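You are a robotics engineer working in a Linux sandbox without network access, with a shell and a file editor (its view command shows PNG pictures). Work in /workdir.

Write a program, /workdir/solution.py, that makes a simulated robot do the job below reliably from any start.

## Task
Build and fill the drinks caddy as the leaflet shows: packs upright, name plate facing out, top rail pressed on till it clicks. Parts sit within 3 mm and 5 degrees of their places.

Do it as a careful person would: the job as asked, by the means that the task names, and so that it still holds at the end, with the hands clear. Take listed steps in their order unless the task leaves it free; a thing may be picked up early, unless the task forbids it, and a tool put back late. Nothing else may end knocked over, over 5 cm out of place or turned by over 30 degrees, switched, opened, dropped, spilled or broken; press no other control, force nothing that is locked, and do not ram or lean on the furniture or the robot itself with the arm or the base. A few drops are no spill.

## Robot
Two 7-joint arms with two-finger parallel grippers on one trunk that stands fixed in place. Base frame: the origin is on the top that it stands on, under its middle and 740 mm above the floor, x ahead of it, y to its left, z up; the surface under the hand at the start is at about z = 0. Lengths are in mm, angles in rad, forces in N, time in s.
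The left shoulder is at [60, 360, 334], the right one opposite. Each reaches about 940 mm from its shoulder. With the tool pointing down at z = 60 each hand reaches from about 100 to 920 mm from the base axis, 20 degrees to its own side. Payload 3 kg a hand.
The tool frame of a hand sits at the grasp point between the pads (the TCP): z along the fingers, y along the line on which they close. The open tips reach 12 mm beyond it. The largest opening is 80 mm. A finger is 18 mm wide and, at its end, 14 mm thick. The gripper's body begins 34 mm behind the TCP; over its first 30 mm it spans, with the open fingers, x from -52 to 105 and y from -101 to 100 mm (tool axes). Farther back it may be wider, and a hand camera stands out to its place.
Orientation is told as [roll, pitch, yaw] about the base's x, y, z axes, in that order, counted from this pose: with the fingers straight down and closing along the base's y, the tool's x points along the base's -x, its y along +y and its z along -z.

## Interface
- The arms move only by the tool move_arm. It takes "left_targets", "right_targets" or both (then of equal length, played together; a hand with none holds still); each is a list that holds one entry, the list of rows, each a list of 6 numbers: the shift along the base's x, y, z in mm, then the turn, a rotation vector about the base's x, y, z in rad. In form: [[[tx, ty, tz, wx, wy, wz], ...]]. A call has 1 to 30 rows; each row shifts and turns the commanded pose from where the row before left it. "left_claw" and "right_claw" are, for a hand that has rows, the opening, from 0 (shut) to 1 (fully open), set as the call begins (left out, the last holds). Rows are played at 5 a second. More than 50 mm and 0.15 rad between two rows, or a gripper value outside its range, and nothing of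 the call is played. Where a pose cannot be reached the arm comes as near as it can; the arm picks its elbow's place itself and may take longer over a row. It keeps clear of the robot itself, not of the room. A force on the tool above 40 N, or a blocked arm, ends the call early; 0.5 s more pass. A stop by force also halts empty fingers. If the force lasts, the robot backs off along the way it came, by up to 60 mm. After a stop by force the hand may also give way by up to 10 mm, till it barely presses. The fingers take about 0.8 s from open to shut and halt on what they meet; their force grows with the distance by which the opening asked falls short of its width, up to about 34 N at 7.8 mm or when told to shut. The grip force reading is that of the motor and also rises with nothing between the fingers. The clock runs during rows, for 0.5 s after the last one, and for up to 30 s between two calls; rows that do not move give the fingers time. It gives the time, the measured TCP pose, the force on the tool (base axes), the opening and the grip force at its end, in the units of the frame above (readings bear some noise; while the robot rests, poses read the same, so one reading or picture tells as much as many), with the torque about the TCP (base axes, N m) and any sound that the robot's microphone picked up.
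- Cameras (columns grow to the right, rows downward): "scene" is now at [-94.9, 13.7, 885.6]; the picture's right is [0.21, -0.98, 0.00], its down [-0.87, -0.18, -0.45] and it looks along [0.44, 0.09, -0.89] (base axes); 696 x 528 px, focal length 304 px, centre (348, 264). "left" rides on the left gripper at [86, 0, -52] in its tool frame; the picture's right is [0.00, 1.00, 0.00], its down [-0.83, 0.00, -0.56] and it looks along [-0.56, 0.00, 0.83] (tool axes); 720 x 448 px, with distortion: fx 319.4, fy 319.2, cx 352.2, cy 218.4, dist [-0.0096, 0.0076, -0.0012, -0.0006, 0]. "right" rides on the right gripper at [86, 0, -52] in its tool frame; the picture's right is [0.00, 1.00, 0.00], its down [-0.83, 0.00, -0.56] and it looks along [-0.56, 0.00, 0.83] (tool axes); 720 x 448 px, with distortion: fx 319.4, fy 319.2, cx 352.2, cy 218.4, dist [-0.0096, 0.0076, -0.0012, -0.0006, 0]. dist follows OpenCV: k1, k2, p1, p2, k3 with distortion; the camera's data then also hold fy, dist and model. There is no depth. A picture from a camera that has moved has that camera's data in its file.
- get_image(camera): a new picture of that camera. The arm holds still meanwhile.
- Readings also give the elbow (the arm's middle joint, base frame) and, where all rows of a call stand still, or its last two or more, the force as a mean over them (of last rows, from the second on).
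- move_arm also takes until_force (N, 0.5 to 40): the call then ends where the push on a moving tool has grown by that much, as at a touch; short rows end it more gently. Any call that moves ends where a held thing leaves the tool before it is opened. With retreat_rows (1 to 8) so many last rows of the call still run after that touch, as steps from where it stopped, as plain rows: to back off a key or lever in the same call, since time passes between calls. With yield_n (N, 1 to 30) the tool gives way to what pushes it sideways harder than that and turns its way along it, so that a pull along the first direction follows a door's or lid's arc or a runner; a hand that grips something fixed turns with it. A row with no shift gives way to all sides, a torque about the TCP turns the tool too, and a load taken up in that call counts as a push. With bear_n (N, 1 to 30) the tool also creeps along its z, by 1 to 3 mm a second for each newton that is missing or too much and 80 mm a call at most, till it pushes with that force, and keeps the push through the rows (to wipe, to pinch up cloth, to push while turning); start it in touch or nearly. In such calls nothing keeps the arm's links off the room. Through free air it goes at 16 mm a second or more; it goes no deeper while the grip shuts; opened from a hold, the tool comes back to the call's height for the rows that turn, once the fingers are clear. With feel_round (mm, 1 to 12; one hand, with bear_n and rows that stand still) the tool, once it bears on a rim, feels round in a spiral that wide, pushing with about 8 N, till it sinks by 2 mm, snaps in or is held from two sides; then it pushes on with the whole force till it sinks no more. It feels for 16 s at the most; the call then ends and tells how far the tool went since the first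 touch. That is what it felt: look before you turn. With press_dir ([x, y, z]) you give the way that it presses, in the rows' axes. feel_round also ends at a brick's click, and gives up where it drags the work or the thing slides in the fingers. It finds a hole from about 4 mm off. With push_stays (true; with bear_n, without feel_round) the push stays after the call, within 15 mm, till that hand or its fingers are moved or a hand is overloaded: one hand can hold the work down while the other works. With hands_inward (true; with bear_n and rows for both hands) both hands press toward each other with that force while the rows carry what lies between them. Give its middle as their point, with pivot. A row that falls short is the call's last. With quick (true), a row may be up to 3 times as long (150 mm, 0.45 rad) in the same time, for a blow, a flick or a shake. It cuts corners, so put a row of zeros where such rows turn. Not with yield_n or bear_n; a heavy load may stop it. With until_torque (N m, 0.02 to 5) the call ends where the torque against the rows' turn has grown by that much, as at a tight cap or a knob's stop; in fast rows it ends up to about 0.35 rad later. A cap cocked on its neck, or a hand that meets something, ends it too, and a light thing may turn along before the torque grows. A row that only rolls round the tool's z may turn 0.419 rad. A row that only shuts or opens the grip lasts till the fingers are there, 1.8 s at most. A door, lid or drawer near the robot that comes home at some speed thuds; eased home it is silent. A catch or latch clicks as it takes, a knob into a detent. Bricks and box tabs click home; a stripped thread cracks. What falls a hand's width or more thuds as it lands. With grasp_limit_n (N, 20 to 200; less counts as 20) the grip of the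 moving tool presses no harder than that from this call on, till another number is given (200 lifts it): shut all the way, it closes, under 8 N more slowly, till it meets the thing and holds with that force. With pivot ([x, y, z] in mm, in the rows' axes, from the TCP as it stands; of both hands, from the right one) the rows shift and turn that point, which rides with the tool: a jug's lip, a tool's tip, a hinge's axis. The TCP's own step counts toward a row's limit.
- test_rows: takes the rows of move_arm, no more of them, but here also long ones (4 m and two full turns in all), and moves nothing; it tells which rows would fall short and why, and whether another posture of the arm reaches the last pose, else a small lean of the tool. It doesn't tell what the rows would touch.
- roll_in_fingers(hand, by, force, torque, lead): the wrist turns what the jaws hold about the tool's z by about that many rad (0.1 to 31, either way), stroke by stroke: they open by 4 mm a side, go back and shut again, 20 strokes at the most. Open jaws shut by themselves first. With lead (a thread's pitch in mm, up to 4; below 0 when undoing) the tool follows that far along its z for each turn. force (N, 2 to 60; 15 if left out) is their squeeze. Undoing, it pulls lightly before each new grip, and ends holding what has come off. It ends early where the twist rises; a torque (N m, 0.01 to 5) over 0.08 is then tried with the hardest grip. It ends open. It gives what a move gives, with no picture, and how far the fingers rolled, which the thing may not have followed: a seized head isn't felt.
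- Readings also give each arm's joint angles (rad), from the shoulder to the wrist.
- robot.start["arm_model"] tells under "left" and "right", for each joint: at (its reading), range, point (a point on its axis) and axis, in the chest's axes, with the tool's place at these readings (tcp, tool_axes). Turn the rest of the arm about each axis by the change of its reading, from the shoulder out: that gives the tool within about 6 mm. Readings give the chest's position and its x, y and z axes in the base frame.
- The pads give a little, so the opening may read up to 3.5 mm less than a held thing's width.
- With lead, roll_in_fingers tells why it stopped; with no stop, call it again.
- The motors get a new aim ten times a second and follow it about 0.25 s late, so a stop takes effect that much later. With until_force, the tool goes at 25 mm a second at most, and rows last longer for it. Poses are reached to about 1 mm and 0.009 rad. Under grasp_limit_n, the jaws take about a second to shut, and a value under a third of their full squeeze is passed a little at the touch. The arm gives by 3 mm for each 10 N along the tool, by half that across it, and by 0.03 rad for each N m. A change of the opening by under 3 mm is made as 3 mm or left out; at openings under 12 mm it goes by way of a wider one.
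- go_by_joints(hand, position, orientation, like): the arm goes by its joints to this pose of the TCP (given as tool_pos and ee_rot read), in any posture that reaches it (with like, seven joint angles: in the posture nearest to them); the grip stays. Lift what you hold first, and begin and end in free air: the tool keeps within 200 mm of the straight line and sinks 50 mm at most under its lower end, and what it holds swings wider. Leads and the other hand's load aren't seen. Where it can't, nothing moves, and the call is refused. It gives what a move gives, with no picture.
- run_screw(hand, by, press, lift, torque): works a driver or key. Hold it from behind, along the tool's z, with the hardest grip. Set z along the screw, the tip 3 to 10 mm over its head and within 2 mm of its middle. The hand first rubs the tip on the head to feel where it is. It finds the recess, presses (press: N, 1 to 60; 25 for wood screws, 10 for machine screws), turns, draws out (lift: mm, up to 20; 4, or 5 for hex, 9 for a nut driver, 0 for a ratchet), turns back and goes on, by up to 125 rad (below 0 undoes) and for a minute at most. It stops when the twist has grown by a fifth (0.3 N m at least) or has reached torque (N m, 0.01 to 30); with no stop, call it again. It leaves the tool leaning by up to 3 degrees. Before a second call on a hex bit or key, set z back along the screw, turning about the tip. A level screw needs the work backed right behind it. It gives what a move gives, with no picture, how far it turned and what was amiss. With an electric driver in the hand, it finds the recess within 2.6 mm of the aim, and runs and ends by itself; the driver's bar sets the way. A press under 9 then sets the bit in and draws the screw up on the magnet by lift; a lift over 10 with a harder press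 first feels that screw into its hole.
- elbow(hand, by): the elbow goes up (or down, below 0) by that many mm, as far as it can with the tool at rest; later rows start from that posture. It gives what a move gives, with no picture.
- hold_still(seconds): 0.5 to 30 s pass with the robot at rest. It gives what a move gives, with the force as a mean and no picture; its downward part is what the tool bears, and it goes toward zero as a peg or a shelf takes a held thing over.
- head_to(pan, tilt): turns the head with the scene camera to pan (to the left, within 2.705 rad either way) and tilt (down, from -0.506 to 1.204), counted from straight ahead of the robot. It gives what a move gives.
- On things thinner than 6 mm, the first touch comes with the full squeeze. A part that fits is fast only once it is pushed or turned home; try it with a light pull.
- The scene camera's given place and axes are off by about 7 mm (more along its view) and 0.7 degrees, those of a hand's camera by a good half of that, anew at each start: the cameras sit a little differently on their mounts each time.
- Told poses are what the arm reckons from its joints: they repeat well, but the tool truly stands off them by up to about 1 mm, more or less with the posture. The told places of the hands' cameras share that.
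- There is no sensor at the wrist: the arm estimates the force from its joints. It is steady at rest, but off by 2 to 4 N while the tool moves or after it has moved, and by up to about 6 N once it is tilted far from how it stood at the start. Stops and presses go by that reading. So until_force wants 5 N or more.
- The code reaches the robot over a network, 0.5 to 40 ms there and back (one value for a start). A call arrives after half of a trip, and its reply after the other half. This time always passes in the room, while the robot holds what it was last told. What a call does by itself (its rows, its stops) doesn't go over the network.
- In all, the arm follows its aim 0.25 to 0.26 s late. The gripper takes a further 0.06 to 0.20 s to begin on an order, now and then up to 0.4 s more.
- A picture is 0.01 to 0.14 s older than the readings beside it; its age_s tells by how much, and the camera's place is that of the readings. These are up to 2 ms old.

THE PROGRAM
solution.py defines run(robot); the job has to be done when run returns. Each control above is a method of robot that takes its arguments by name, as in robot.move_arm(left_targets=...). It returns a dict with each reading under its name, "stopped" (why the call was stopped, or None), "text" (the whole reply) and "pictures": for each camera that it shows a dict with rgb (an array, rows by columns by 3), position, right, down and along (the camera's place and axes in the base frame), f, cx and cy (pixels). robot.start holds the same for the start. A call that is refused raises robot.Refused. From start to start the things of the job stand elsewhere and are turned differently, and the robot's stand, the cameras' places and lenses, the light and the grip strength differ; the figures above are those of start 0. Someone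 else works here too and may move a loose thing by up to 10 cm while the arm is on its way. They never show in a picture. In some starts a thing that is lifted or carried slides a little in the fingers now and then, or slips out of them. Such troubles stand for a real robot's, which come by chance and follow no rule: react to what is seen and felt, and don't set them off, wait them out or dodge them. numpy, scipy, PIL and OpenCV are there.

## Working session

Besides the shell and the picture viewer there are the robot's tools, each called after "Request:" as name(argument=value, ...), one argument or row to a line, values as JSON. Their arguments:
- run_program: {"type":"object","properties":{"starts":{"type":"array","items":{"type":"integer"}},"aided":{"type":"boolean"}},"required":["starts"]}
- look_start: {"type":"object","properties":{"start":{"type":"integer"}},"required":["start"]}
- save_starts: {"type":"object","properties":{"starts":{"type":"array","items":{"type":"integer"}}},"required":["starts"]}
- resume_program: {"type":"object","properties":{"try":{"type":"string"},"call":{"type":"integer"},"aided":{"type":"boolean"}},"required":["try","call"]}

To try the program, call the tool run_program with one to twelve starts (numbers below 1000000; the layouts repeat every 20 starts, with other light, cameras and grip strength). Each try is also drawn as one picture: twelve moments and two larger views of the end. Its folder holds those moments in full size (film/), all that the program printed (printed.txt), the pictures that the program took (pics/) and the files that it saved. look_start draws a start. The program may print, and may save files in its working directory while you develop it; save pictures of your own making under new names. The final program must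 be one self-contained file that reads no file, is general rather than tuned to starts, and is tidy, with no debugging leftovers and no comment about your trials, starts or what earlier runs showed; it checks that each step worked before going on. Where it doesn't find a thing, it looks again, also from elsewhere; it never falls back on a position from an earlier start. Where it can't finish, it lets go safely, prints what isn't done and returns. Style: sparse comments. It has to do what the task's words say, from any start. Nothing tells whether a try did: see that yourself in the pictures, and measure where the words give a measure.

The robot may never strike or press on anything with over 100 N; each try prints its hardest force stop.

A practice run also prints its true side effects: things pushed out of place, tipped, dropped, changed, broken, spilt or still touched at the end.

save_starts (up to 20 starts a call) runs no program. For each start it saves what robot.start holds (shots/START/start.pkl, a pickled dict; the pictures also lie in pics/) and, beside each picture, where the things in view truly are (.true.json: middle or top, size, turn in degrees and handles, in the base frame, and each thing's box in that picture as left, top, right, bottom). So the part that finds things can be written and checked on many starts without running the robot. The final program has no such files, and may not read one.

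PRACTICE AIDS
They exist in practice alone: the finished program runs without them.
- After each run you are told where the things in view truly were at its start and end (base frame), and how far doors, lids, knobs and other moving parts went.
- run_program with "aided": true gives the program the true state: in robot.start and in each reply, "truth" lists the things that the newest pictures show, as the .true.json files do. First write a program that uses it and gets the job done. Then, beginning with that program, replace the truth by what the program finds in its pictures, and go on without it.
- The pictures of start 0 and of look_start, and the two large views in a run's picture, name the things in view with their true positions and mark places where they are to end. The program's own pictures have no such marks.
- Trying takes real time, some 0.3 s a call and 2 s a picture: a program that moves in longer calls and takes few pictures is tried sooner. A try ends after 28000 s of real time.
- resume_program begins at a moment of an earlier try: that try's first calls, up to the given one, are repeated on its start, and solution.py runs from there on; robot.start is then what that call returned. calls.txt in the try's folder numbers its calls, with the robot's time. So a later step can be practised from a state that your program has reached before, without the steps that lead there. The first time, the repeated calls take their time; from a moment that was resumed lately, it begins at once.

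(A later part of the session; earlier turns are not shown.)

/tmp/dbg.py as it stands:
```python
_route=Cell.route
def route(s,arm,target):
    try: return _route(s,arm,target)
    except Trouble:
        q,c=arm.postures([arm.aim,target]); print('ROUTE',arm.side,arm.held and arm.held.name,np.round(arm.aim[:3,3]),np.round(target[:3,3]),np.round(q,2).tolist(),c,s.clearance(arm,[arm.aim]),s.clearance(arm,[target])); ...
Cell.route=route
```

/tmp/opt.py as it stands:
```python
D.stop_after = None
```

```bash
cd /workdir; ls; ls src dev; wc -l src/*.py dev/*.py; cat dev/md.sh dev/mk.sh dev/r.sh
```

```text
__pycache__
dev
pics
runs
shots
solution.py
src
start0
v
dev:
cal0.py
dbg.py
dry.py
dry0.py
ds.py
dv.py
ed.py
evb.py
evg.py
fake.py
k1.py
kin0.py
m1.py
m2.py
m3.py
m4.py
md.sh
metro.py
mk.sh
mont.py
mot0.py
mot1.py
om.py
probe.py
r.sh
run_survey.py
rv.py
t1.py
t2.py
t3.py
t4.py
t5.py
t6.py
t7.py
t8.py
t9.py
vis0.py

src:
a_geom.py
b_parts.py
c_vision.py
d_search.py
e_arm.py
f_cell.py
g_scene.py
h_handling.py
i_job.py
   178 src/a_geom.py
   174 src/b_parts.py
   224 src/c_vision.py
   203 src/d_search.py
   146 src/e_arm.py
   137 src/f_cell.py
   224 src/g_scene.py
   276 src/h_handling.py
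   228 src/i_job.py
    40 dev/cal0.py
   138 dev/dbg.py
     5 dev/dry.py
    50 dev/dry0.py
    26 dev/ds.py
    32 dev/dv.py
     4 dev/ed.py
    36 dev/evb.py
    23 dev/evg.py
    15 dev/fake.py
    21 dev/k1.py
    35 dev/kin0.py
    31 dev/m1.py
    41 dev/m2.py
    54 dev/m3.py
    24 dev/m4.py
    33 dev/metro.py
    23 dev/mont.py
    23 dev/mot0.py
    22 dev/mot1.py
    13 dev/om.py
    24 dev/probe.py
    25 dev/run_survey.py
    16 dev/rv.py
     7 dev/t1.py
     3 dev/t2.py
    16 dev/t3.py
    31 dev/t4.py
    47 dev/t5.py
    20 dev/t6.py
    11 dev/t7.py
     9 dev/t8.py
    22 dev/t9.py
    23 dev/vis0.py
  2733 total
#!/bin/bash
# md.sh [stop_after|None] [state.pkl] [extra.py]
cd /workdir
echo "D.stop_after = ${1:-None}" > /tmp/opt.py
if [ -n "$2" ] && [ "$2" != "-" ]; then python3 -c "
import base64,zlib,sys
print('D.state = %r' % base64.b64encode(zlib.compress(open('$2','rb').read())).decode())" >> /tmp/opt.py; fi
dev/mk.sh dev/dbg.py /tmp/opt.py $3
#!/bin/bash
cd /workdir; cat src/[a-y]_*.py "$@" > solution.py; python3 -m py_compile solution.py
#!/bin/bash
cd /workdir; cat src/[a-y]_*.py dev/dv.py "$@" > /tmp/_r$$.py; python3 /tmp/_r$$.py; rm /tmp/_r$$.py
```

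```bash
cd /workdir; cat src/a_geom.py src/b_parts.py
```

```text
"""Builds and fills the drinks caddy: name plate, walls, dividers, packs, top rail."""
import copy
import itertools
from collections import namedtuple

import cv2
import numpy as np
from scipy.optimize import linear_sum_assignment
from scipy.sparse.csgraph import dijkstra
from scipy.spatial.transform import Rotation

PI = np.pi
EX, EY, EZ = np.eye(3)
CORNERS = np.array(list(itertools.product((-1.0, 1.0), repeat=3)))


class Trouble(Exception):
    """A step did not work."""


# ---------------------------------------------------------------- geometry

def rot(vector):
    return cv2.Rodrigues(np.asarray(vector, float))[0]


def rotvec(matrix):
    return Rotation.from_matrix(matrix).as_rotvec()


def pose(p=(0, 0, 0), R=np.eye(3)):
    T = np.eye(4)
    T[:3, :3], T[:3, 3] = R, p
    return T


def flat(x, y, z, yaw=0.0):
    return pose((x, y, z), rot(EZ * yaw))


def inv(T):
    return pose(-T[:3, :3].T @ T[:3, 3], T[:3, :3].T)


def apply(T, points):
    return np.asarray(points) @ T[:3, :3].T + T[:3, 3]


def shifted(T, by):
    return pose(T[:3, 3] + by, T[:3, :3])


def nudged(T, twist):
    """T shifted and turned about its own origin, in outer axes."""
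    return pose(T[:3, 3] + twist[:3], rot(twist[3:]) @ T[:3, :3])


def twisted(poses, twists):
    """As nudged, for many twists at once."""
    moved = np.broadcast_to(poses, twists.shape[:-1] + (4, 4)).copy()
    turns = Rotation.from_rotvec(twists[..., 3:].reshape(-1, 3)).as_matrix().reshape(twists.shape[:-1] + (3, 3))
    moved[..., :3, :3], moved[..., :3, 3] = turns @ moved[..., :3, :3], moved[..., :3, 3] + twists[..., :3]
    return moved


def gap(A, B):
    """The twist that takes A to B."""
    return np.r_[B[:3, 3] - A[:3, 3], rotvec(B[:3, :3] @ A[:3, :3].T)]


def line(A, B, step=45.0, turn=0.13):
    """Evenly spaced poses after A, up to B."""
    twist = gap(A, B)
    count = max(1, int(np.ceil(max(norm(twist[:3]) / step, norm(twist[3:]) / turn))))
    return [nudged(A, twist * (k + 1) / count) for k in range(count)]


def yaw_of(T):
    return np.arctan2(T[1, 0], T[0, 0])


def wrap(angle):
    return (angle + PI) % (2 * PI) - PI


def norm(v):
    return np.linalg.norm(v, axis=-1)


def around(middle, half):
    return middle - half, middle + half


def box(x, y, z):
    return np.array([x, y, z], float).T


def hidden(eye, points, boxes):
    """Whether a box lies between the eye and each point."""
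    ray = (points - eye)[:, None, :]
    ray = np.where(np.abs(ray) < 1e-9, 1e-9, ray)
    a, b = (boxes[:, 0] - eye) / ray, (boxes[:, 1] - eye) / ray
    enter, leave = np.minimum(a, b).max(-1), np.maximum(a, b).min(-1)
    return ((enter < leave) & (leave > 0) & (enter < 1)).any(-1)


def solids(boxes, poses):
    """The boxes at each pose, as rows of middle, half sizes and axes."""
    poses = np.reshape(poses, (-1, 4, 4))
    middle = boxes.mean(1) @ poses[:, :3, :3].transpose(0, 2, 1) + poses[:, None, :3, 3]
    half = np.tile((boxes[:, 1] - boxes[:, 0]) / 2, (len(poses), 1))
    return np.c_[middle.reshape(-1, 3), half, np.repeat(poses[:, :3, :3].reshape(-1, 9), len(boxes), 0)]


def separations(first, second, cap):
    """For each solid of the first set, its least gap to the second (below 0: overlap), or cap if that is less."""
    axes = second[:, 6:].reshape(-1, 3, 3)
    local = np.einsum("abi,bij->abj", first[:, None, :3] - second[:, :3], axes)
    i, j = np.nonzero((np.abs(local) - second[:, 3:6]).max(-1) - norm(first[:, None, 3:6]) < cap)
    a, b = first[i], second[j]
    back = a[:, 6:].reshape(-1, 3, 3).transpose(0, 2, 1)
    C = back @ axes[j]
    t = back @ (b[:, :3] - a[:, :3])[..., None]
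    A, ha, hb = np.abs(C), a[:, 3:6, None], b[:, None, 3:6]
    p, q = [1, 2, 0], [2, 0, 1]
    faces = np.maximum(np.abs(t[..., 0]) - ha[..., 0] - (A * hb).sum(2),
                       np.abs((C * t).sum(1)) - hb[:, 0] - (A * ha).sum(1))
    crossed = (np.abs(t[:, q] * C[:, p] - t[:, p] * C[:, q]) - ha[:, p] * A[:, q] - ha[:, q] * A[:, p]
               - hb[..., p] * A[..., q] - hb[..., q] * A[..., p])
    crossed = np.where(A < 0.999, crossed / np.sqrt(np.maximum(1 - C ** 2, 1e-6)), -np.inf)
    least = np.full(len(first), float(cap))
    np.minimum.at(least, i, np.maximum(faces.max(1), crossed.max((1, 2))))
    return least


def separation(first, second, cap=60.0):
    return separations(first, second, cap).min()


class Shape:
    """Solid boxes and the edges that show in a picture, in a part's own axes."""

    def __init__(self, boxes):
        self.boxes = np.array(boxes, float)
        self.lo, self.hi = self.boxes[:, 0].min(0), self.boxes[:, 1].max(0)
        self.edges, self.posts = np.zeros((0, 13)), []

    def edge(self, a, b, face, other, bright=0):
        """An edge between two faces; bright is 1 where `face` is the brighter side, -1 where darker."""
        a, b = np.array(a, float), np.array(b, float)
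        cuts = np.linspace(a, b, int(np.ceil(norm(b - a) / 12)) + 1)
        rows = [np.r_[p, q, face, other, bright] for p, q in zip(cuts, cuts[1:])]
        self.edges = np.vstack([self.edges, rows])

    def rim(self, x, y, z, up=1, hole=False, bright=0, trim=0.8):
        """The four edges round a level rectangle."""
        out = -1 if hole else 1
        for i, s in enumerate((-out, out)):
            self.edge((x[0] + trim, y[i], z), (x[1] - trim, y[i], z), up * EZ, s * EY, bright)
            self.edge((x[i], y[0] + trim, z), (x[i], y[1] - trim, z), up * EZ, s * EX, bright)

    def uprights(self, x, y, z, notch=False):
        for (i, sx), (j, sy) in itertools.product(enumerate((-1, 1)), repeat=2):
            self.edge((x[i], y[j], z[0]), (x[i], y[j], z[1]), sy * EY, (-sx if notch else sx) * EX)

    def outline(self, eye):
        """The edges, and the flanks of the dark round posts as seen from eye."""
        rows = [self.edges]
        for x, radius, z0, z1 in self.posts:
            toward = np.r_[eye[0] - x, eye[1], 0]
            near = min(radius / norm(toward), 0.9)
            toward /= norm(toward)
            cuts = np.linspace(z0, z1, int((z1 - z0) / 12) + 2)
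            for side in (-1, 1):
                out = toward * near + side * np.cross(EZ, toward) * np.sqrt(1 - near ** 2)
                p = x * EX + radius * out
                rows.append([np.r_[p + a * EZ, p + b * EZ, toward, out, -1] for a, b in zip(cuts, cuts[1:])])
        return np.vstack(rows)


# ---------------------------------------------------------------- parts (mm; x along the part, z up from its foot)

TRAY_TOP, BASE_TOP, GROOVE_FLOOR, WALL_TOP = 10.0, 18.0, 10.0, 64.0
FLOORS = (0, TRAY_TOP, BASE_TOP)
SIDE_Y, PLATE_Y, ROW_Y = 41.0, -61.0, 23.0
NOTCH_X = (-112.0, -56.0, 0.0, 56.0, 112.0)
CELL_X = (-84.0, -28.0, 28.0, 84.0)
PEG_X, PEG_HEIGHT, NOTCH_DEPTH, NOTCH_HALF, BEVEL = 84.0, 14.0, 23.2, 3.6, 1.5
BACK_ROW = ("berry", "coffee", "chai", "malt")
FRONT_ROW = ("orange", "cocoa", "lemon", "mint")
TINTS = {"berry": (0.34, 0.26), "coffee": (0.10, -0.17), "chai": (0.81, -0.23), "malt": (-0.20, 0.25),
         "orange": (0.49, -0.87), "cocoa": (0.41, -0.37), "lemon": (0.17, -1.14), "mint": (-0.29, -0.47)}


def slot_shape():
    shape = Shape([box((-138, 138), (-70, 70), (0, BASE_TOP))])
    shape.rim(around(0, 45.5), around(PLATE_Y, 2.65), BASE_TOP, hole=True, bright=1)
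    return shape


def base_shape():
    shape = slot_shape()
    shape.rim((-138, 138), (-70, 70), BASE_TOP)
    for y, half in ((-SIDE_Y, 3.75), (0, 8.75), (SIDE_Y, 3.75)):
        shape.rim(around(0, 127.75), around(y, half), BASE_TOP, hole=True, bright=1)
    return shape


def leaflet_shape():
    shape = Shape([box((-210, 210), (0, 4), (0, 297))])
    for side in (-1, 1):
        shape.edge((210 * side, 0, 3), (210 * side, 0, 294), -EY, side * EX, bright=1)
    shape.edge((-208, 0, 297), (208, 0, 297), -EY, EZ, bright=1)
    shape.edge((-208, 0, 0), (208, 0, 0), -EY, -EZ)
    return shape


def block_shape(length, thickness, height):
    x, y = around(0, length / 2), around(0, thickness / 2)
    shape = Shape([box(x, y, (0, height))])
    shape.rim(x, y, height)
    shape.rim(x, y, 0, up=-1)
    shape.uprights(x, y, (1, height - 1))
    return shape


def wall_shape(thickness, pegs=()):
    y, top = around(0, thickness / 2), WALL_TOP - GROOVE_FLOOR
    floor = top - NOTCH_DEPTH
    ends = [-127] + [x + s * NOTCH_HALF for x in NOTCH_X for s in (-1, 1)] + [127]
    teeth = list(zip(ends[::2], ends[1::2]))
    shape = Shape([box((-127, 127), y, (0, floor))] + [box(x, y, (floor, top)) for x in teeth]
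                  + [box(around(x, 4), (-4, 4), (top, top + PEG_HEIGHT)) for x in pegs])
    for x in teeth:
        shape.rim(np.where(np.abs(x) < 127, x + np.array([BEVEL, -BEVEL]), x), y, top)
    for x in NOTCH_X:
        for s in (-1, 1):
            lip = x + s * NOTCH_HALF
            shape.edge((lip, y[0] + 0.8, top - BEVEL), (lip, y[1] - 0.8, top - BEVEL), (EZ - s * EX) / np.sqrt(2), -s * EX)
        shape.uprights(around(x, NOTCH_HALF), y, (floor + 1, top - 2), notch=True)
        for side in y:
            shape.edge((x - 3, side, floor), (x + 3, side, floor), EZ, np.sign(side) * EY)
    shape.uprights((-127, 127), y, (9, top - 2))
    shape.posts = [(x, 3.95, top + 2, top + PEG_HEIGHT - 2) for x in pegs]
    return shape


def divider_shape():
    y, top = (-3, 3), WALL_TOP - BASE_TOP
    notches = [around(-SIDE_Y, NOTCH_HALF), around(0, 5 + NOTCH_HALF), around(SIDE_Y, NOTCH_HALF)]
    ends = [-53, *np.ravel(notches), 53]
    shape = Shape([box((-53, 53), y, (NOTCH_DEPTH, top))]
                  + [box(x, y, (0, NOTCH_DEPTH)) for x in zip(ends[::2], ends[1::2])])
    bevelled = around(0, 52.85), around(0, 2.85)
    shape.rim(*bevelled, top - 0.15)
    shape.uprights(*bevelled, (1, top - 1))
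    for side in (-1, 1):
        shape.edge((52.85 * side, -2.2, 0.15), (52.85 * side, 2.2, 0.15), side * EX, -EZ)
    for x in notches:
        shape.uprights(x, y, (10, NOTCH_DEPTH - 1), notch=True)
        for side in y:
            shape.edge((x[0] + 1, side, NOTCH_DEPTH), (x[1] - 1, side, NOTCH_DEPTH), -EZ, np.sign(side) * EY)
    return shape


def rail_shape():
    x, y, z = around(0, 93.4), around(0, 7.6), (58.0, 72.4)
    shape = Shape([box(x, y, z)] + [box(around(s * PEG_X, 6), (-6, 6), (0, z[0])) for s in (-1, 1)])
    shape.rim(x, y, z[1], trim=2)
    shape.rim(x, y, z[0], up=-1, trim=2)
    shape.uprights(x, y, (z[0] + 2, z[1] - 2))
    for s in (-1, 1):
        shape.posts.append((s * PEG_X, 7.9, 3, z[0] - 3))
        for angle in np.arange(8) * PI / 4:
            out = rot(EZ * angle) @ EX
            middle, half = s * PEG_X * EX + 7.7 * out, 2.2 * np.cross(EZ, out)
            shape.edge(middle - half, middle + half, -EZ, out)
    return shape


def built_shape(parts):
    """The base with the edges of the given (shape, pose) parts added, and without the rims that they fill."""
    built = Shape(BASE.boxes)
    built.edges = BASE.edges
    for shape, T in parts:
        local = apply(inv(T), (built.edges[:, :3] + built.edges[:, 3:6]) / 2)
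        covered = ((local > shape.lo - 1.5) & (local < shape.hi + 1.5)).all(1) & (built.edges[:, 12] > 0)
        e = shape.edges
        added = np.c_[apply(T, e[:, :3]), apply(T, e[:, 3:6]), e[:, 6:9] @ T[:3, :3].T, e[:, 9:12] @ T[:3, :3].T, e[:, 12]]
        built.edges = np.vstack([built.edges[~covered], added])
    return built


BASE, SIDE, MIDDLE = base_shape(), wall_shape(6), wall_shape(16, (-PEG_X, PEG_X))
DIVIDER, RAIL = divider_shape(), rail_shape()
PLATE, PACK, SLOT, LEAFLET = block_shape(90, 4.2, 34), block_shape(46, 26, 82), slot_shape(), leaflet_shape()
TRAY = Shape([box((-141, 141), (-141, 141), (0, TRAY_TOP))])
RESTS = (np.eye(3), rot(EX * PI / 2), rot(EY * PI / 2))
ABOUT_FACE, HEAD_DOWN = flat(0, 0, 0, PI), pose((0, 0, 82), rot(EY * PI))
LEAFLET_LEAN, LEAFLET_X = np.radians(30), 492.0

# The hand in the tool's axes: palm, body, camera, the box opposite it, wrist.
HAND = np.array([box((-20, 20), (-101, 101), (-58, -34)), box((-31, 31), (-103, 103), (-105, -58)),
                 box((20, 106), (-18, 18), (-95, -36)), box((-53, -20), (-20, 20), (-90, -34)),
                 box((-52, 52), (-52, 52), (-165, -105)), box((-70, 70), (-70, 70), (-290, -165))])

# The room: table, back wall, shelf, the robot's two columns and its camera mast.
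ROOM = np.array([box((-200, 900), (-1200, 1200), (-100, 0)), box((728, 900), (-1200, 1200), (0, 900)),
                 box((425, 900), (-1200, 1200), (640, 900)), box((-100, 75), (-60, 60), (0, 900)),
                 box((-100, 135), (280, 440), (0, 400)), box((-100, 135), (-440, -280), (0, 400))])


def finger_boxes(width):
    """Both fingers in the tool's axes, as stacked boxes."""
    steps = ((12, 2, 0, 15), (2, -7, 0, 18), (-7, -20, 7, 23), (-20, -40, 10, 27))
    return np.array([box((-10, 10), sorted((s * (width / 2 + inner), s * (width / 2 + outer))), (z1, z0))
                     for s in (-1, 1) for z0, z1, inner, outer in steps])


def pads_shape(width):
    """The edges of the dark pads that the hand's camera sees, in the tool's axes."""
    shape, w = Shape([box((0, 1), (0, 1), (-200, -199))]), width / 2
    for s in (-1, 1):
        shape.edge((8.25, s * (w + 1), 9.2), (8.25, s * (w + 7), 9.2), EX, EZ, -1)
        shape.edge((-8.25, s * (w + 1), -6.4), (-8.25, s * (w + 6), -6.4), -EZ, -EX, -1)
        shape.edge((8.25, s * (w + 9.45), -4.5), (8.25, s * (w + 9.45), 7), EX, s * EY, -1)
        shape.edge((6, s * (w + 7.93), -6.4), (-6, s * (w + 7.93), -6.4), -EZ, s * EY, -1)
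    return shape


def hand(poses, width):
    return solids(np.vstack([HAND, finger_boxes(width)]), poses)


def levelled(shape, T):
    """T laid exactly on the floor that it nearly rests on, if there is one."""
    k = np.abs(T[2, :3]).argmax()
    tilt = np.cross(T[:3, k] * np.sign(T[2, k]), EZ)
    middle = (shape.lo + shape.hi) / 2
    level = nudged(T @ pose(middle), np.r_[0, 0, 0, tilt]) @ pose(-middle)
    lift = min(np.array(FLOORS) - apply(level, [shape.lo, shape.hi])[:, 2].min(), key=abs)
    return shifted(level, EZ * lift) if abs(lift) < 2.5 and norm(tilt) < 0.03 else T


class Thing:
    def __init__(self, name, shape, T):
        self.name, self.shape, self.T = name, shape, T
        self.home, self.lost, self.missed = None, False, []

    @property
    def middle(self):
        return apply(self.T, (self.shape.lo + self.shape.hi) / 2)
```

```bash
cd /workdir; cat src/c_vision.py src/d_search.py
```

```text
# ---------------------------------------------------------------- fitting shapes to pictures

PIXEL_NOISE, BLUR_NOISE, SURFACE_NOISE = 0.7, 0.5, 0.12
POSE_NOISE = np.array([0.4, 0.4, 0.4, 0.001, 0.001, 0.001])
MOUNT_NOISE = np.array([3, 3, 4, 0.007, 0.007, 0.007])
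RESTING = np.array([8, 8, 0.7, 0.003, 0.003, 0.1])
ANYHOW = np.array([8, 8, 6, 0.1, 0.1, 0.1])
GROW = np.array([[-1.0], [1.0]])


def camera_pose(picture):
    axes = np.array([picture[k] for k in ("right", "down", "along")]).T
    return pose(picture["position"], Rotation.from_matrix(axes).as_matrix())


class View:
    """One picture of a hand camera, with the tool's pose when it was taken."""

    def __init__(self, picture, arm):
        self.arm, self.rgb = arm, picture["rgb"].astype(np.float32)
        self.told = camera_pose(picture)
        self.tool = self.told @ inv(arm.mount)
        self.f = np.array([picture["f"], picture.get("fy", picture["f"])])
        self.centre = np.array([picture["cx"], picture["cy"]])
        self.dist = np.array(picture.get("dist", np.zeros(5)), float)
        self.size = np.array(self.rgb.shape[1::-1])
        self.fingers = [(Shape(finger_boxes(arm.width) + GROW * (0.5 + arm.doubt)), self.tool)]

    @property
    def camera(self):
        return self.told @ self.arm.mount_error

    def project(self, points):
        c = apply(inv(self.camera), points)
        z = np.maximum(c[..., 2], 1.0)
        x, y = c[..., 0] / z, c[..., 1] / z
        r = np.minimum(x * x + y * y, 3.0)
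        k1, k2, p1, p2 = self.dist[:4]
        g = 1 + r * (k1 + r * k2)
        uv = np.stack([x * g + 2 * p1 * x * y + p2 * (r + 2 * x * x),
                       y * g + 2 * p2 * x * y + p1 * (r + 2 * y * y)], -1)
        return np.where(c[..., 2:] > 10, uv * self.f + self.centre, -1e3)

    def sample(self, uv):
        grid = uv.reshape(len(uv), -1, 2).astype(np.float32)
        return cv2.remap(self.rgb, grid, None, cv2.INTER_LINEAR, borderMode=cv2.BORDER_REPLICATE).reshape(uv.shape[:-1] + (3,))

    def frames(self, uv):
        return ((uv > 4) & (uv < self.size - 5)).all(-1)

    def open_at(self, uv):
        """Which pixels show something else than the fingers."""
        free = np.ones(self.rgb.shape[:2], np.uint8)
        for low, high in self.fingers[0][0].boxes + GROW:
            corners = self.project(apply(self.tool, np.where(CORNERS > 0, high, low)))
            cv2.fillConvexPoly(free, cv2.convexHull(corners.astype(np.int32)), 0)
        column, row = np.moveaxis(np.clip(uv, 0, self.size - 1).astype(int), -1, 0)
        return free[row, column] * self.frames(uv)

    def sees(self, points, screens=()):
        """Which points lie in the picture and behind neither the fingers nor a (shape, pose) of screens."""
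        ok = self.frames(self.project(points))
        for shape, T in [*self.fingers, *screens]:
            back = inv(T)
            ok[ok] = ~hidden(apply(back, self.camera[:3, 3]), apply(back, points[ok]), shape.boxes - GROW * 0.6)
        return ok


class Edges:
    """Contrast profiles across the visible edges of a shape, in one view."""
    STEP = 0.5

    def __init__(self, view, shape, T, reach, screens=()):
        R, camera = T[:3, :3], view.camera
        e = shape.outline(apply(inv(T), camera[:3, 3]))
        a, b = apply(T, e[:, :3]), apply(T, e[:, 3:6])
        ray = camera[:3, 3] - (a + b) / 2
        ray /= norm(ray)[:, None]
        facing = np.stack([(ray * (e[:, k:k + 3] @ R.T)).sum(1) for k in (6, 9)], 1)
        along = view.project(b) - view.project(a)
        ok = (facing.max(1) > 0.05) & (norm(along) > 2.5)
        ok &= view.sees(np.vstack([a, b]), [(shape, T), *screens]).reshape(2, -1).all(0)
        self.view, self.index, self.count = view, np.flatnonzero(ok), ok.sum()
        if not self.count:
            return
        e, a, b, along, facing = e[ok], a[ok], b[ok], along[ok], facing[ok]
        self.points, self.weight = (a + b) / 2, np.minimum(norm(along), 20) / 20
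        runs = np.abs(e[:, 3:6] - e[:, :3]).argmax(1)
        totals = np.bincount(runs, self.weight)
        self.share = self.weight * np.minimum(np.sqrt(totals.max() / totals[runs]), 4)
        normal = along[:, ::-1] * (1, -1) / norm(along)[:, None]
        c = apply(inv(camera), self.points)
        slope = normal * view.f / c[:, 2:]
        self.slope = np.c_[slope, -(slope * c[:, :2]).sum(1) / c[:, 2]] @ camera[:3, :3].T

        self.half = int(reach / self.STEP) + 2
        offsets = np.arange(-self.half - 2, self.half + 3) * self.STEP
        spots = view.project(a[:, None] + (b - a)[:, None] * np.linspace(0.05, 0.95, 9)[:, None])
        colour = view.sample(spots[:, :, None] + normal[:, None, None] * offsets[:, None]).mean(1)
        change = (colour[:, 4:] + colour[:, 3:-1] - colour[:, 1:-3] - colour[:, :-4]) / 3
        change /= colour.mean(2, keepdims=True).mean(1, keepdims=True) + 12
        grey = change.mean(2)
        tint = norm(change - grey[..., None])
        outward = np.array([(self.slope * (e[:, k:k + 3] @ R.T)).sum(1) for k in (6, 9)])
        self.outward, self.bulge = np.sign(outward).mean(0), outward.sum(0)
        sign = (-e[:, 12] * np.sign(outward[1]) * (facing[:, 0] > 0.05))[:, None]
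        grey = np.where(sign == 0, grey, np.maximum(grey * sign, 0))
        self.contrast = np.hypot(grey, np.where(sign == 0, 1.0, 0.5) * tint)
        self.response = self.contrast ** 2 / (self.contrast ** 2 + 0.04 ** 2)
        self.crest = self.response * (self.contrast / (cv2.dilate(self.contrast, np.ones((1, 9))) + 1e-6)) ** 2

    def jacobian(self, origin):
        return np.c_[self.slope, np.cross(self.points - origin, self.slope)]

    def score(self, origin, twists, slack):
        """Summed edge evidence, within slack pixels, with the shape moved by each twist."""
        crest = cv2.GaussianBlur(cv2.dilate(self.crest, np.ones((1, 2 * int(slack) + 1))), (0, 1), slack + 0.3)
        k = np.rint(twists @ self.jacobian(origin).T / self.STEP).astype(int)
        return crest[np.arange(self.count), np.clip(k + self.half, 0, 2 * self.half)] @ self.share

    def match(self, spread):
        """Offset in pixels to the likeliest contrast peak of each edge, and that peak's response."""
        c = self.contrast
        at = np.arange(1 - self.half, self.half) * self.STEP
        peak = (c[:, 1:-1] >= c[:, :-2]) & (c[:, 1:-1] > c[:, 2:])
        merit = peak * np.sqrt(c[:, 1:-1]) * np.exp(-0.5 * (at / spread) ** 2)
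        k, rows = merit.argmax(1), np.arange(self.count)
        lo, mid, hi = c[rows, k], c[rows, k + 1], c[rows, k + 2]
        fine = np.clip(0.5 * (lo - hi) / np.minimum(lo - 2 * mid + hi, -1e-9), -0.5, 0.5)
        return at[k] + fine * self.STEP, self.response[rows, k + 1] * peak[rows, k]

    def equations(self, origin, spread):
        """Normal equations for the shape's twist about origin, allowing for a blurred outline and the told pose's error."""
        offset, response = self.match(spread)
        w = np.sqrt(self.weight * self.share) * response * np.maximum(1 - (offset / (2 * spread)) ** 2, 0) ** 2 / PIXEL_NOISE ** 2
        J = self.jacobian(origin)
        N, noise = np.c_[J, self.outward, self.bulge], np.r_[POSE_NOISE, BLUR_NOISE, SURFACE_NOISE]
        shared = (J.T * w) @ N @ np.linalg.inv((N.T * w) @ N + np.diag(noise ** -2.0))
        K = (J.T - shared @ N.T) * w
        return K @ J, K @ offset


def edges_in(views, shape, T, reach, screens=()):
    return [edges for edges in (Edges(view, shape, T, reach, screens) for view in views) if edges.count > 2]


def support(views, shape, T, screens=(), swell=0):
    """The share of the shape's visible edges that the pictures bear out, with its outline up to swell steps off."""
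    found, total = edges_in(views, shape, T, 3, screens), 0
    for e in found:
        crest = cv2.dilate(e.crest, np.ones((1, 3)))
        total += max(crest[np.arange(e.count), e.half + (k * e.outward).astype(int)] @ e.share for k in range(-swell, swell + 1))
    return total / (sum(e.share.sum() for e in found) + 1.5)


def snap(views, shape, T, spans, screens=(), axes=np.eye(3)):
    """T moved to where the edges agree best, within spans (a twist's six limits, in axes)."""
    spans, turn = np.array(spans, float), np.kron(np.eye(2), axes)
    found = edges_in(views, shape, T, 0, screens)
    if not found:
        return T
    pace = np.abs(np.vstack([edges.jacobian(T[:3, 3]) for edges in found]) @ turn)
    found = edges_in(views, shape, T, np.percentile(pace @ spans, 90) + 3, screens)
    pace = np.percentile(pace, 95, axis=0)
    slack = 0.8
    while np.prod(2 * np.ceil(spans * pace / slack) + 1) > 4000:
        slack *= 1.15
    counts = np.ceil(spans * pace / slack)
    cell, best = spans / np.maximum(counts, 1), np.zeros((1, 6))
    while True:
        grid = np.stack(np.meshgrid(*[np.arange(-n, n + 1) for n in counts]), -1).reshape(-1, 6)
        twists = np.unique((best[:, None] + grid * cell).reshape(-1, 6).round(6), axis=0)
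        score = sum(edges.score(T[:3, 3], twists @ turn.T, slack) for edges in found)
        score *= 1 - 0.04 * norm(twists / (spans + 1e-9)) ** 2
        best = twists[np.argsort(-score)[:max(8, 2000 // 3 ** np.count_nonzero(spans))]]
        if slack < 1:
            return nudged(T, turn @ best[0])
        slack, cell, counts = slack / 2, cell / 2, np.minimum(counts, 1)


def fit(views, shape, T, sigmas=RESTING, screens=(), spreads=(2, 1.3, 1), prior=None, axes=np.eye(3)):
    """The pose that suits the edges best; sigmas (in axes) tell how far it may lie from the prior."""
    prior = T if prior is None else prior
    turn = np.kron(np.eye(2), axes)
    stiffness = turn @ np.diag(np.asarray(sigmas) ** -2.0) @ turn.T
    for spread in spreads:
        H, g = stiffness.copy(), stiffness @ gap(T, prior)
        for edges in edges_in(views, shape, T, 2 * spread + 1, screens):
            h, pull = edges.equations(T[:3, 3], spread)
            H, g = H + h, g + pull
        T = nudged(T, np.linalg.solve(H, g))
    return T


def calibrate(arm, views, thing):
    """Finds how the hand's camera truly sits, together with the pose of a resting thing."""
    shape, prior = thing.shape, thing.T
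    stiffness = np.r_[MOUNT_NOISE, RESTING] ** -2.0
    for spans in ((16, 16, 12, 0, 0, 0.04), (7, 7, 5, 0, 0, 0.02), (4, 4, 3, 0, 0, 0.01), None, None, None):
        H, g = np.diag(stiffness), stiffness * np.r_[gap(arm.mount_error, np.eye(4)), gap(thing.T, prior)]
        for view in views:
            T = thing.T
            if spans:
                T = fit([view], shape, snap([view], shape, T, spans), (5, 5, 5, 0.01, 0.01, 0.02))
            if support([view], shape, T) < 0.45:
                continue
            h, pull = Edges(view, shape, T, 3).equations(T[:3, 3], 1)
            R, arm_of_turn = view.camera[:3, :3], T[:3, 3] - view.camera[:3, 3]
            A = np.c_[-np.kron(np.eye(2), R), np.eye(6)]
            A[:3, 3:6] = -np.cross(R.T, arm_of_turn).T
            H, g = H + A.T @ h @ A, g + A.T @ (pull + h @ gap(thing.T, T))
        step = np.linalg.solve(H, g)
        arm.mount_error = arm.mount_error @ pose(step[:3], rot(step[3:6]))
        thing.T = nudged(thing.T, step[6:])


def pad_offset(views, width):
    """Where the middle between the pads shows in the tool's axes. The mean of the views blurs all else away."""
    blend, pads = copy.copy(views[0]), pads_shape(width)
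    blend.rgb, blend.fingers = np.mean([view.rgb for view in views], 0), []
    T = fit([blend], pads, snap([blend], pads, blend.tool, (3, 3, 3, 0, 0, 0)), (3, 3, 3, 0.002, 0.002, 0.002))
    return (inv(blend.tool) @ T)[:3, 3] * (support([blend], pads, T) > 0.5)


# ---------------------------------------------------------------- searching the pictures

DIRECTIONS = 24


def ridges(rgb):
    """For each direction, counted from down the rows, how clearly an edge runs that way at each pixel."""
    image = cv2.GaussianBlur(np.log(rgb + 12), (0, 0), 0.7)
    gx, gy = (cv2.Sobel(image, cv2.CV_32F, *order) / 8 for order in ((0, 1), (1, 0)))
    xx, xy, yy = (cv2.blur((a * b).mean(2), (2, 2)) for a, b in ((gx, gx), (gx, gy), (gy, gy)))
    scale = 1 / (0.5 * (xx + yy) + 0.5 * cv2.dilate(xx + yy, np.ones((3, 3))) + 0.03 ** 2)
    return [np.maximum(((yy - xx) * float(np.cos(angle)) - 2 * xy * float(np.sin(angle))) * scale, 0) ** 2
            for angle in np.arange(DIRECTIONS) * 2 * PI / DIRECTIONS]


class Level:
    """What the views agree to see in one level plane: edge strength by direction, on a grid."""

    def __init__(self, views, z, region, step, blur=3):
        self.z, self.step = z, step
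        self.xs, self.ys = (np.arange(lo, hi, step) for lo, hi in region)
        grid = np.stack(np.meshgrid(self.xs, self.ys, [z], indexing="ij"), -1)[:, :, 0]
        self.strength, count = np.zeros((DIRECTIONS,) + grid.shape[:2], np.float32), np.float32(0.7)
        for view in views:
            uv = view.project(grid)
            seen = cv2.erode(view.open_at(uv), np.ones((3, 3)))
            self.strength += [cv2.dilate(ridge * seen, np.ones((blur, blur))) for ridge in ridges(view.sample(uv))]
            count = count + seen
        self.strength /= count

    def match(self, lines, yaws):
        """For each grid point, how well an outline (rows of middle and direction) fits there at best, and its yaw."""
        lengthwise = np.abs(lines[:, 2 + np.abs(lines[:, 2:]).sum(0).argmax()]) > 0.5
        weights = np.where(lengthwise, 0.7 / lengthwise.sum(), 0.3 / (~lengthwise).sum()).astype(np.float32)
        pad = int(norm(lines[:, :2]).max() / self.step) + 2
        padded = np.pad(self.strength, ((0, 0), (pad, pad), (pad, pad)))
        rows, columns = self.strength.shape[1:]
        best, turned = np.zeros((2, rows, columns), np.float32)
        for yaw in yaws:
            R = rot(EZ * yaw)[:2, :2]
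            offsets = np.rint(lines[:, :2] @ R.T / self.step).astype(int) + pad
            kinds = np.rint((np.arctan2(lines[:, 3], lines[:, 2]) + yaw) / PI * DIRECTIONS).astype(int)
            score = np.zeros_like(best)
            for (i, j), k, weight in zip(offsets, kinds % DIRECTIONS, weights):
                score += weight * padded[k, i:i + rows, j:j + columns]
            turned[score > best] = yaw
            best = np.maximum(best, score)
        return best, turned

    def peaks(self, score, turned, count, half):
        """The best places, at most two within each outline of these half sizes."""
        size = 2 * int(4 / self.step) + 1
        i, j = np.nonzero((score >= cv2.dilate(score, np.ones((size, size)))) & (score > 0))
        found = []
        for k in np.argsort(-score[i, j])[:30 * count]:
            T = flat(self.xs[i[k]], self.ys[j[k]], self.z, turned[i[k], j[k]])
            if sum((np.abs(apply(inv(other), T[:3, 3])[:2]) < half + 4).all() for other in found) < 2:
                found.append(T)
            if len(found) == count:
                break
        return found


def top_outline(shape, R=np.eye(3)):
    """For a shape resting with axes R: the edges of its upper face, and the heights of that face and of its foot."""
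    a, b = shape.edges[:, :3] @ R.T, shape.edges[:, 3:6] @ R.T
    middle = (shape.lo + shape.hi) / 2 @ R.T
    level = np.abs(a[:, 2] - b[:, 2]) < 0.1
    top = a[level, 2].max()
    upper = level & (a[:, 2] > top - 0.5)
    lines = np.c_[((a + b) / 2 - middle)[upper, :2], ((b - a) / norm(b - a)[:, None])[upper, :2]]
    return lines, pose((-middle[0], -middle[1], -top), R), top - (np.array([shape.lo, shape.hi]) @ R[2]).min()


def candidates(views, shape, floor, region, count, R=np.eye(3), step=1.5, yaws=(0, PI), blur=3):
    """Poses where the shape may rest on the floor height, the likeliest first."""
    lines, below, height = top_outline(shape, R)
    reach = norm(lines[:, :2]).max()
    level = Level(views, floor + height, np.array(region) + (-reach, reach), step, blur)
    score, turned = level.match(lines[::len(lines) // 80 + 1], np.arange(*yaws, blur * step / reach))
    return [T @ below for T in level.peaks(score, turned, count, np.abs(lines[:, :2]).max(0))]


def likeness(view, strength, edges, poses):
    """For each pose, the summed strength along the edges that face the camera, and their number."""
    R, ray = poses[:, :3, :3].transpose(0, 2, 1), poses[:, None, :3, 3] - view.camera[:3, 3]
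    a, b = (edges[:, k:k + 3] @ R + poses[:, None, :3, 3] for k in (0, 3))
    eye = -ray @ poses[:, :3, :3]
    facing = np.minimum(*(((edges[:, :3] - eye) * edges[:, k:k + 3]).sum(2) for k in (6, 9))) < 0
    a, b = view.project(a), view.project(b)
    kind = np.rint(np.arctan2(*np.moveaxis(b - a, -1, 0)) / PI * DIRECTIONS).astype(int) % DIRECTIONS
    column, row = np.moveaxis(np.clip((a + b) / 2, 0, view.size - 1).astype(int), -1, 0)
    value = strength[kind, row, column] * (facing & view.frames((a + b) / 2))
    return np.array([value.sum(1), (value != 0).sum(1)])


def hunt(views, shape, poses, sway, count, axes=np.eye(3)):
    """The poses that suit the edges best, found by letting the better of many poses stray, less in each round."""
    random, middle = np.random.default_rng(0), pose((shape.lo + shape.hi) / 2)
    found, turn = [np.array(ridges(view.rgb)) for view in views], np.kron(np.eye(2), axes)
    for slack in (6, 4, 3, 2, 1):
        edges, total = shape.edges[::len(shape.edges) // (40 + 240 // slack) + 1], 0
        for view, strength in zip(views, found):
            strength = np.array([cv2.blur(cv2.dilate(ridge, np.ones((slack + 1,) * 2)), (slack,) * 2) for ridge in strength])
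            strength -= np.array([cv2.blur(ridge, (41, 41)) for ridge in strength]) + 0.05
            total += np.hstack([likeness(view, strength, edges, poses[k:k + 2000]) for k in range(0, len(poses), 2000)])
        poses = distinct(shape, poses[np.argsort(-total[0] / np.sqrt(total[1] + 10))[:3000]], 100 if slack > 1 else count)
        if slack > 1:
            twists = random.normal(size=(100, len(poses), 6)) * sway * slack / 6 @ turn.T
            twists[0] = 0
            poses = (twisted(poses @ middle, twists) @ inv(middle)).reshape(-1, 4, 4)
    return poses


def distinct(shape, poses, count, apart=4.0):
    """The first poses that each put the shape's corners somewhere else."""
    corners = np.where(CORNERS > 0, shape.hi, shape.lo) @ poses[:, :3, :3].transpose(0, 2, 1) + poses[:, None, :3, 3]
    kept, left = [], np.ones(len(poses), bool)
    while left.any() and len(kept) < count:
        kept.append(left.argmax())
        left &= norm(corners - corners[kept[-1]]).max(1) > apart
    return poses[kept]


def overlaps(shape, T, others, by=2.0):
    return any(separation(solids(shape.boxes, T), solids(other.boxes, at), 1) < -by for other, at in others)


def polish(views, shape, T, screens, may_lean):
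    """The pose near T that the pictures bear out best, after its support."""
    T = fit(views, shape, snap(views, shape, T, (3, 3, 1.5, 0, 0, 0.02), screens), RESTING, screens)
    score = support(views, shape, T, screens)
    if may_lean and score > 0.35:
        turn = 18 / np.max(shape.hi - shape.lo)
        leant = fit(views, shape, snap(views, shape, T, (3, 3, 3, turn, turn, turn), screens), ANYHOW, screens)
        if support(views, shape, leant, screens) > score + 0.05:
            return support(views, shape, leant, screens), leant
    return score, T


def search(views, shape, region, count, floors, rests, screens):
    """Up to count poses where the pictures show the shape, apart from the screens and each other, after their supports."""
    rough = [fit(views, shape, T, spreads=(3, 2, 1.3, 1)) for floor in floors for R in rests
             for T in candidates(views, shape, floor, region, 2 * count + 2, R)]
    solid = [screen for screen in screens if screen[0] is not BASE]
    kept = []
    for T in sorted(rough, key=lambda T: -support(views, shape, T)):
        if len(kept) < count and not overlaps(shape, T, solid + kept):
            kept.append((shape, T))
    found = [polish(views, shape, T, [*screens, *kept[:k], *kept[k + 1:]], len(rests) > 1) for k, (_, T) in enumerate(kept)]
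    found.sort(key=lambda item: -item[0])
    return [(score, T) for k, (score, T) in enumerate(found)
            if not overlaps(shape, T, [*screens, *((shape, better) for _, better in found[:k])], 3)]


def patches(views, shape, T, axis, side, screens):
    """One face of a block as each view shows it: colours at about 2 mm, which of them are seen, and how squarely."""
    half = (shape.hi - shape.lo) / 2
    spans = [np.linspace(2 - h, h - 2, int(h)) for h in np.delete(half, axis)]
    grid = np.insert(np.stack(np.meshgrid(*spans, indexing="ij"), -1), axis, side * half[axis], -1)
    points = apply(T, grid + shape.lo + half)
    for view in views:
        ray = view.camera[:3, 3] - points.mean((0, 1))
        facing = side * ray @ T[:3, axis] / norm(ray)
        if facing > 0.25:
            seen = view.sees(points.reshape(-1, 3), screens).reshape(points.shape[:2])
            if seen.mean() > 0.3:
                yield view.sample(view.project(points)), seen, facing


def tint_of(views, T, screens):
    """A pack's colour, as the logarithms of red and of blue over green."""
    total, weight = np.zeros(2), 1e-6
    for axis, side in itertools.product(range(3), (-1, 1)):
        for rgb, seen, facing in patches(views, PACK, T, axis, side, screens):
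            w = facing ** 2 * np.sqrt(seen.sum())
            total += w * np.median(np.log((rgb[seen][:, [0, 2]] + 5) / (rgb[seen][:, 1:2] + 5)), 0)
            weight += w
    return total / weight


def uprightness(views, T, screens):
    """Above 0 where the cup that is printed on a pack's wide faces lies in the half that T takes for the lower."""
    votes = []
    for side in (-1, 1):
        for rgb, seen, facing in patches(views, PACK, T, 1, side, screens):
            if seen[3:-3, 14:27].mean() > 0.9:
                grey = np.log(rgb.mean(2) + 8)
                ink = np.abs(grey[9:14].mean(0) - (grey[:2].mean(0) + grey[-2:].mean(0)) / 2)
                lower, upper = ink[13:18].mean(), ink[-18:-13].mean()
                votes.append(facing * (lower - upper) / (lower + upper + 0.1))
    return sum(votes)


def lettering(views, T, side, screens):
    """How strongly one face of the name plate is printed, or None if no view shows it."""
    marks = []
    for rgb, seen, _ in patches(views, PLATE, T, 1, side, screens):
        if seen[5:-5, 6:13].mean() > 0.8:
            marks.append(np.abs(np.diff(np.log(rgb.mean(2) + 8), axis=0))[5:-5, 6:13].mean())
    return max(marks, default=None)
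```

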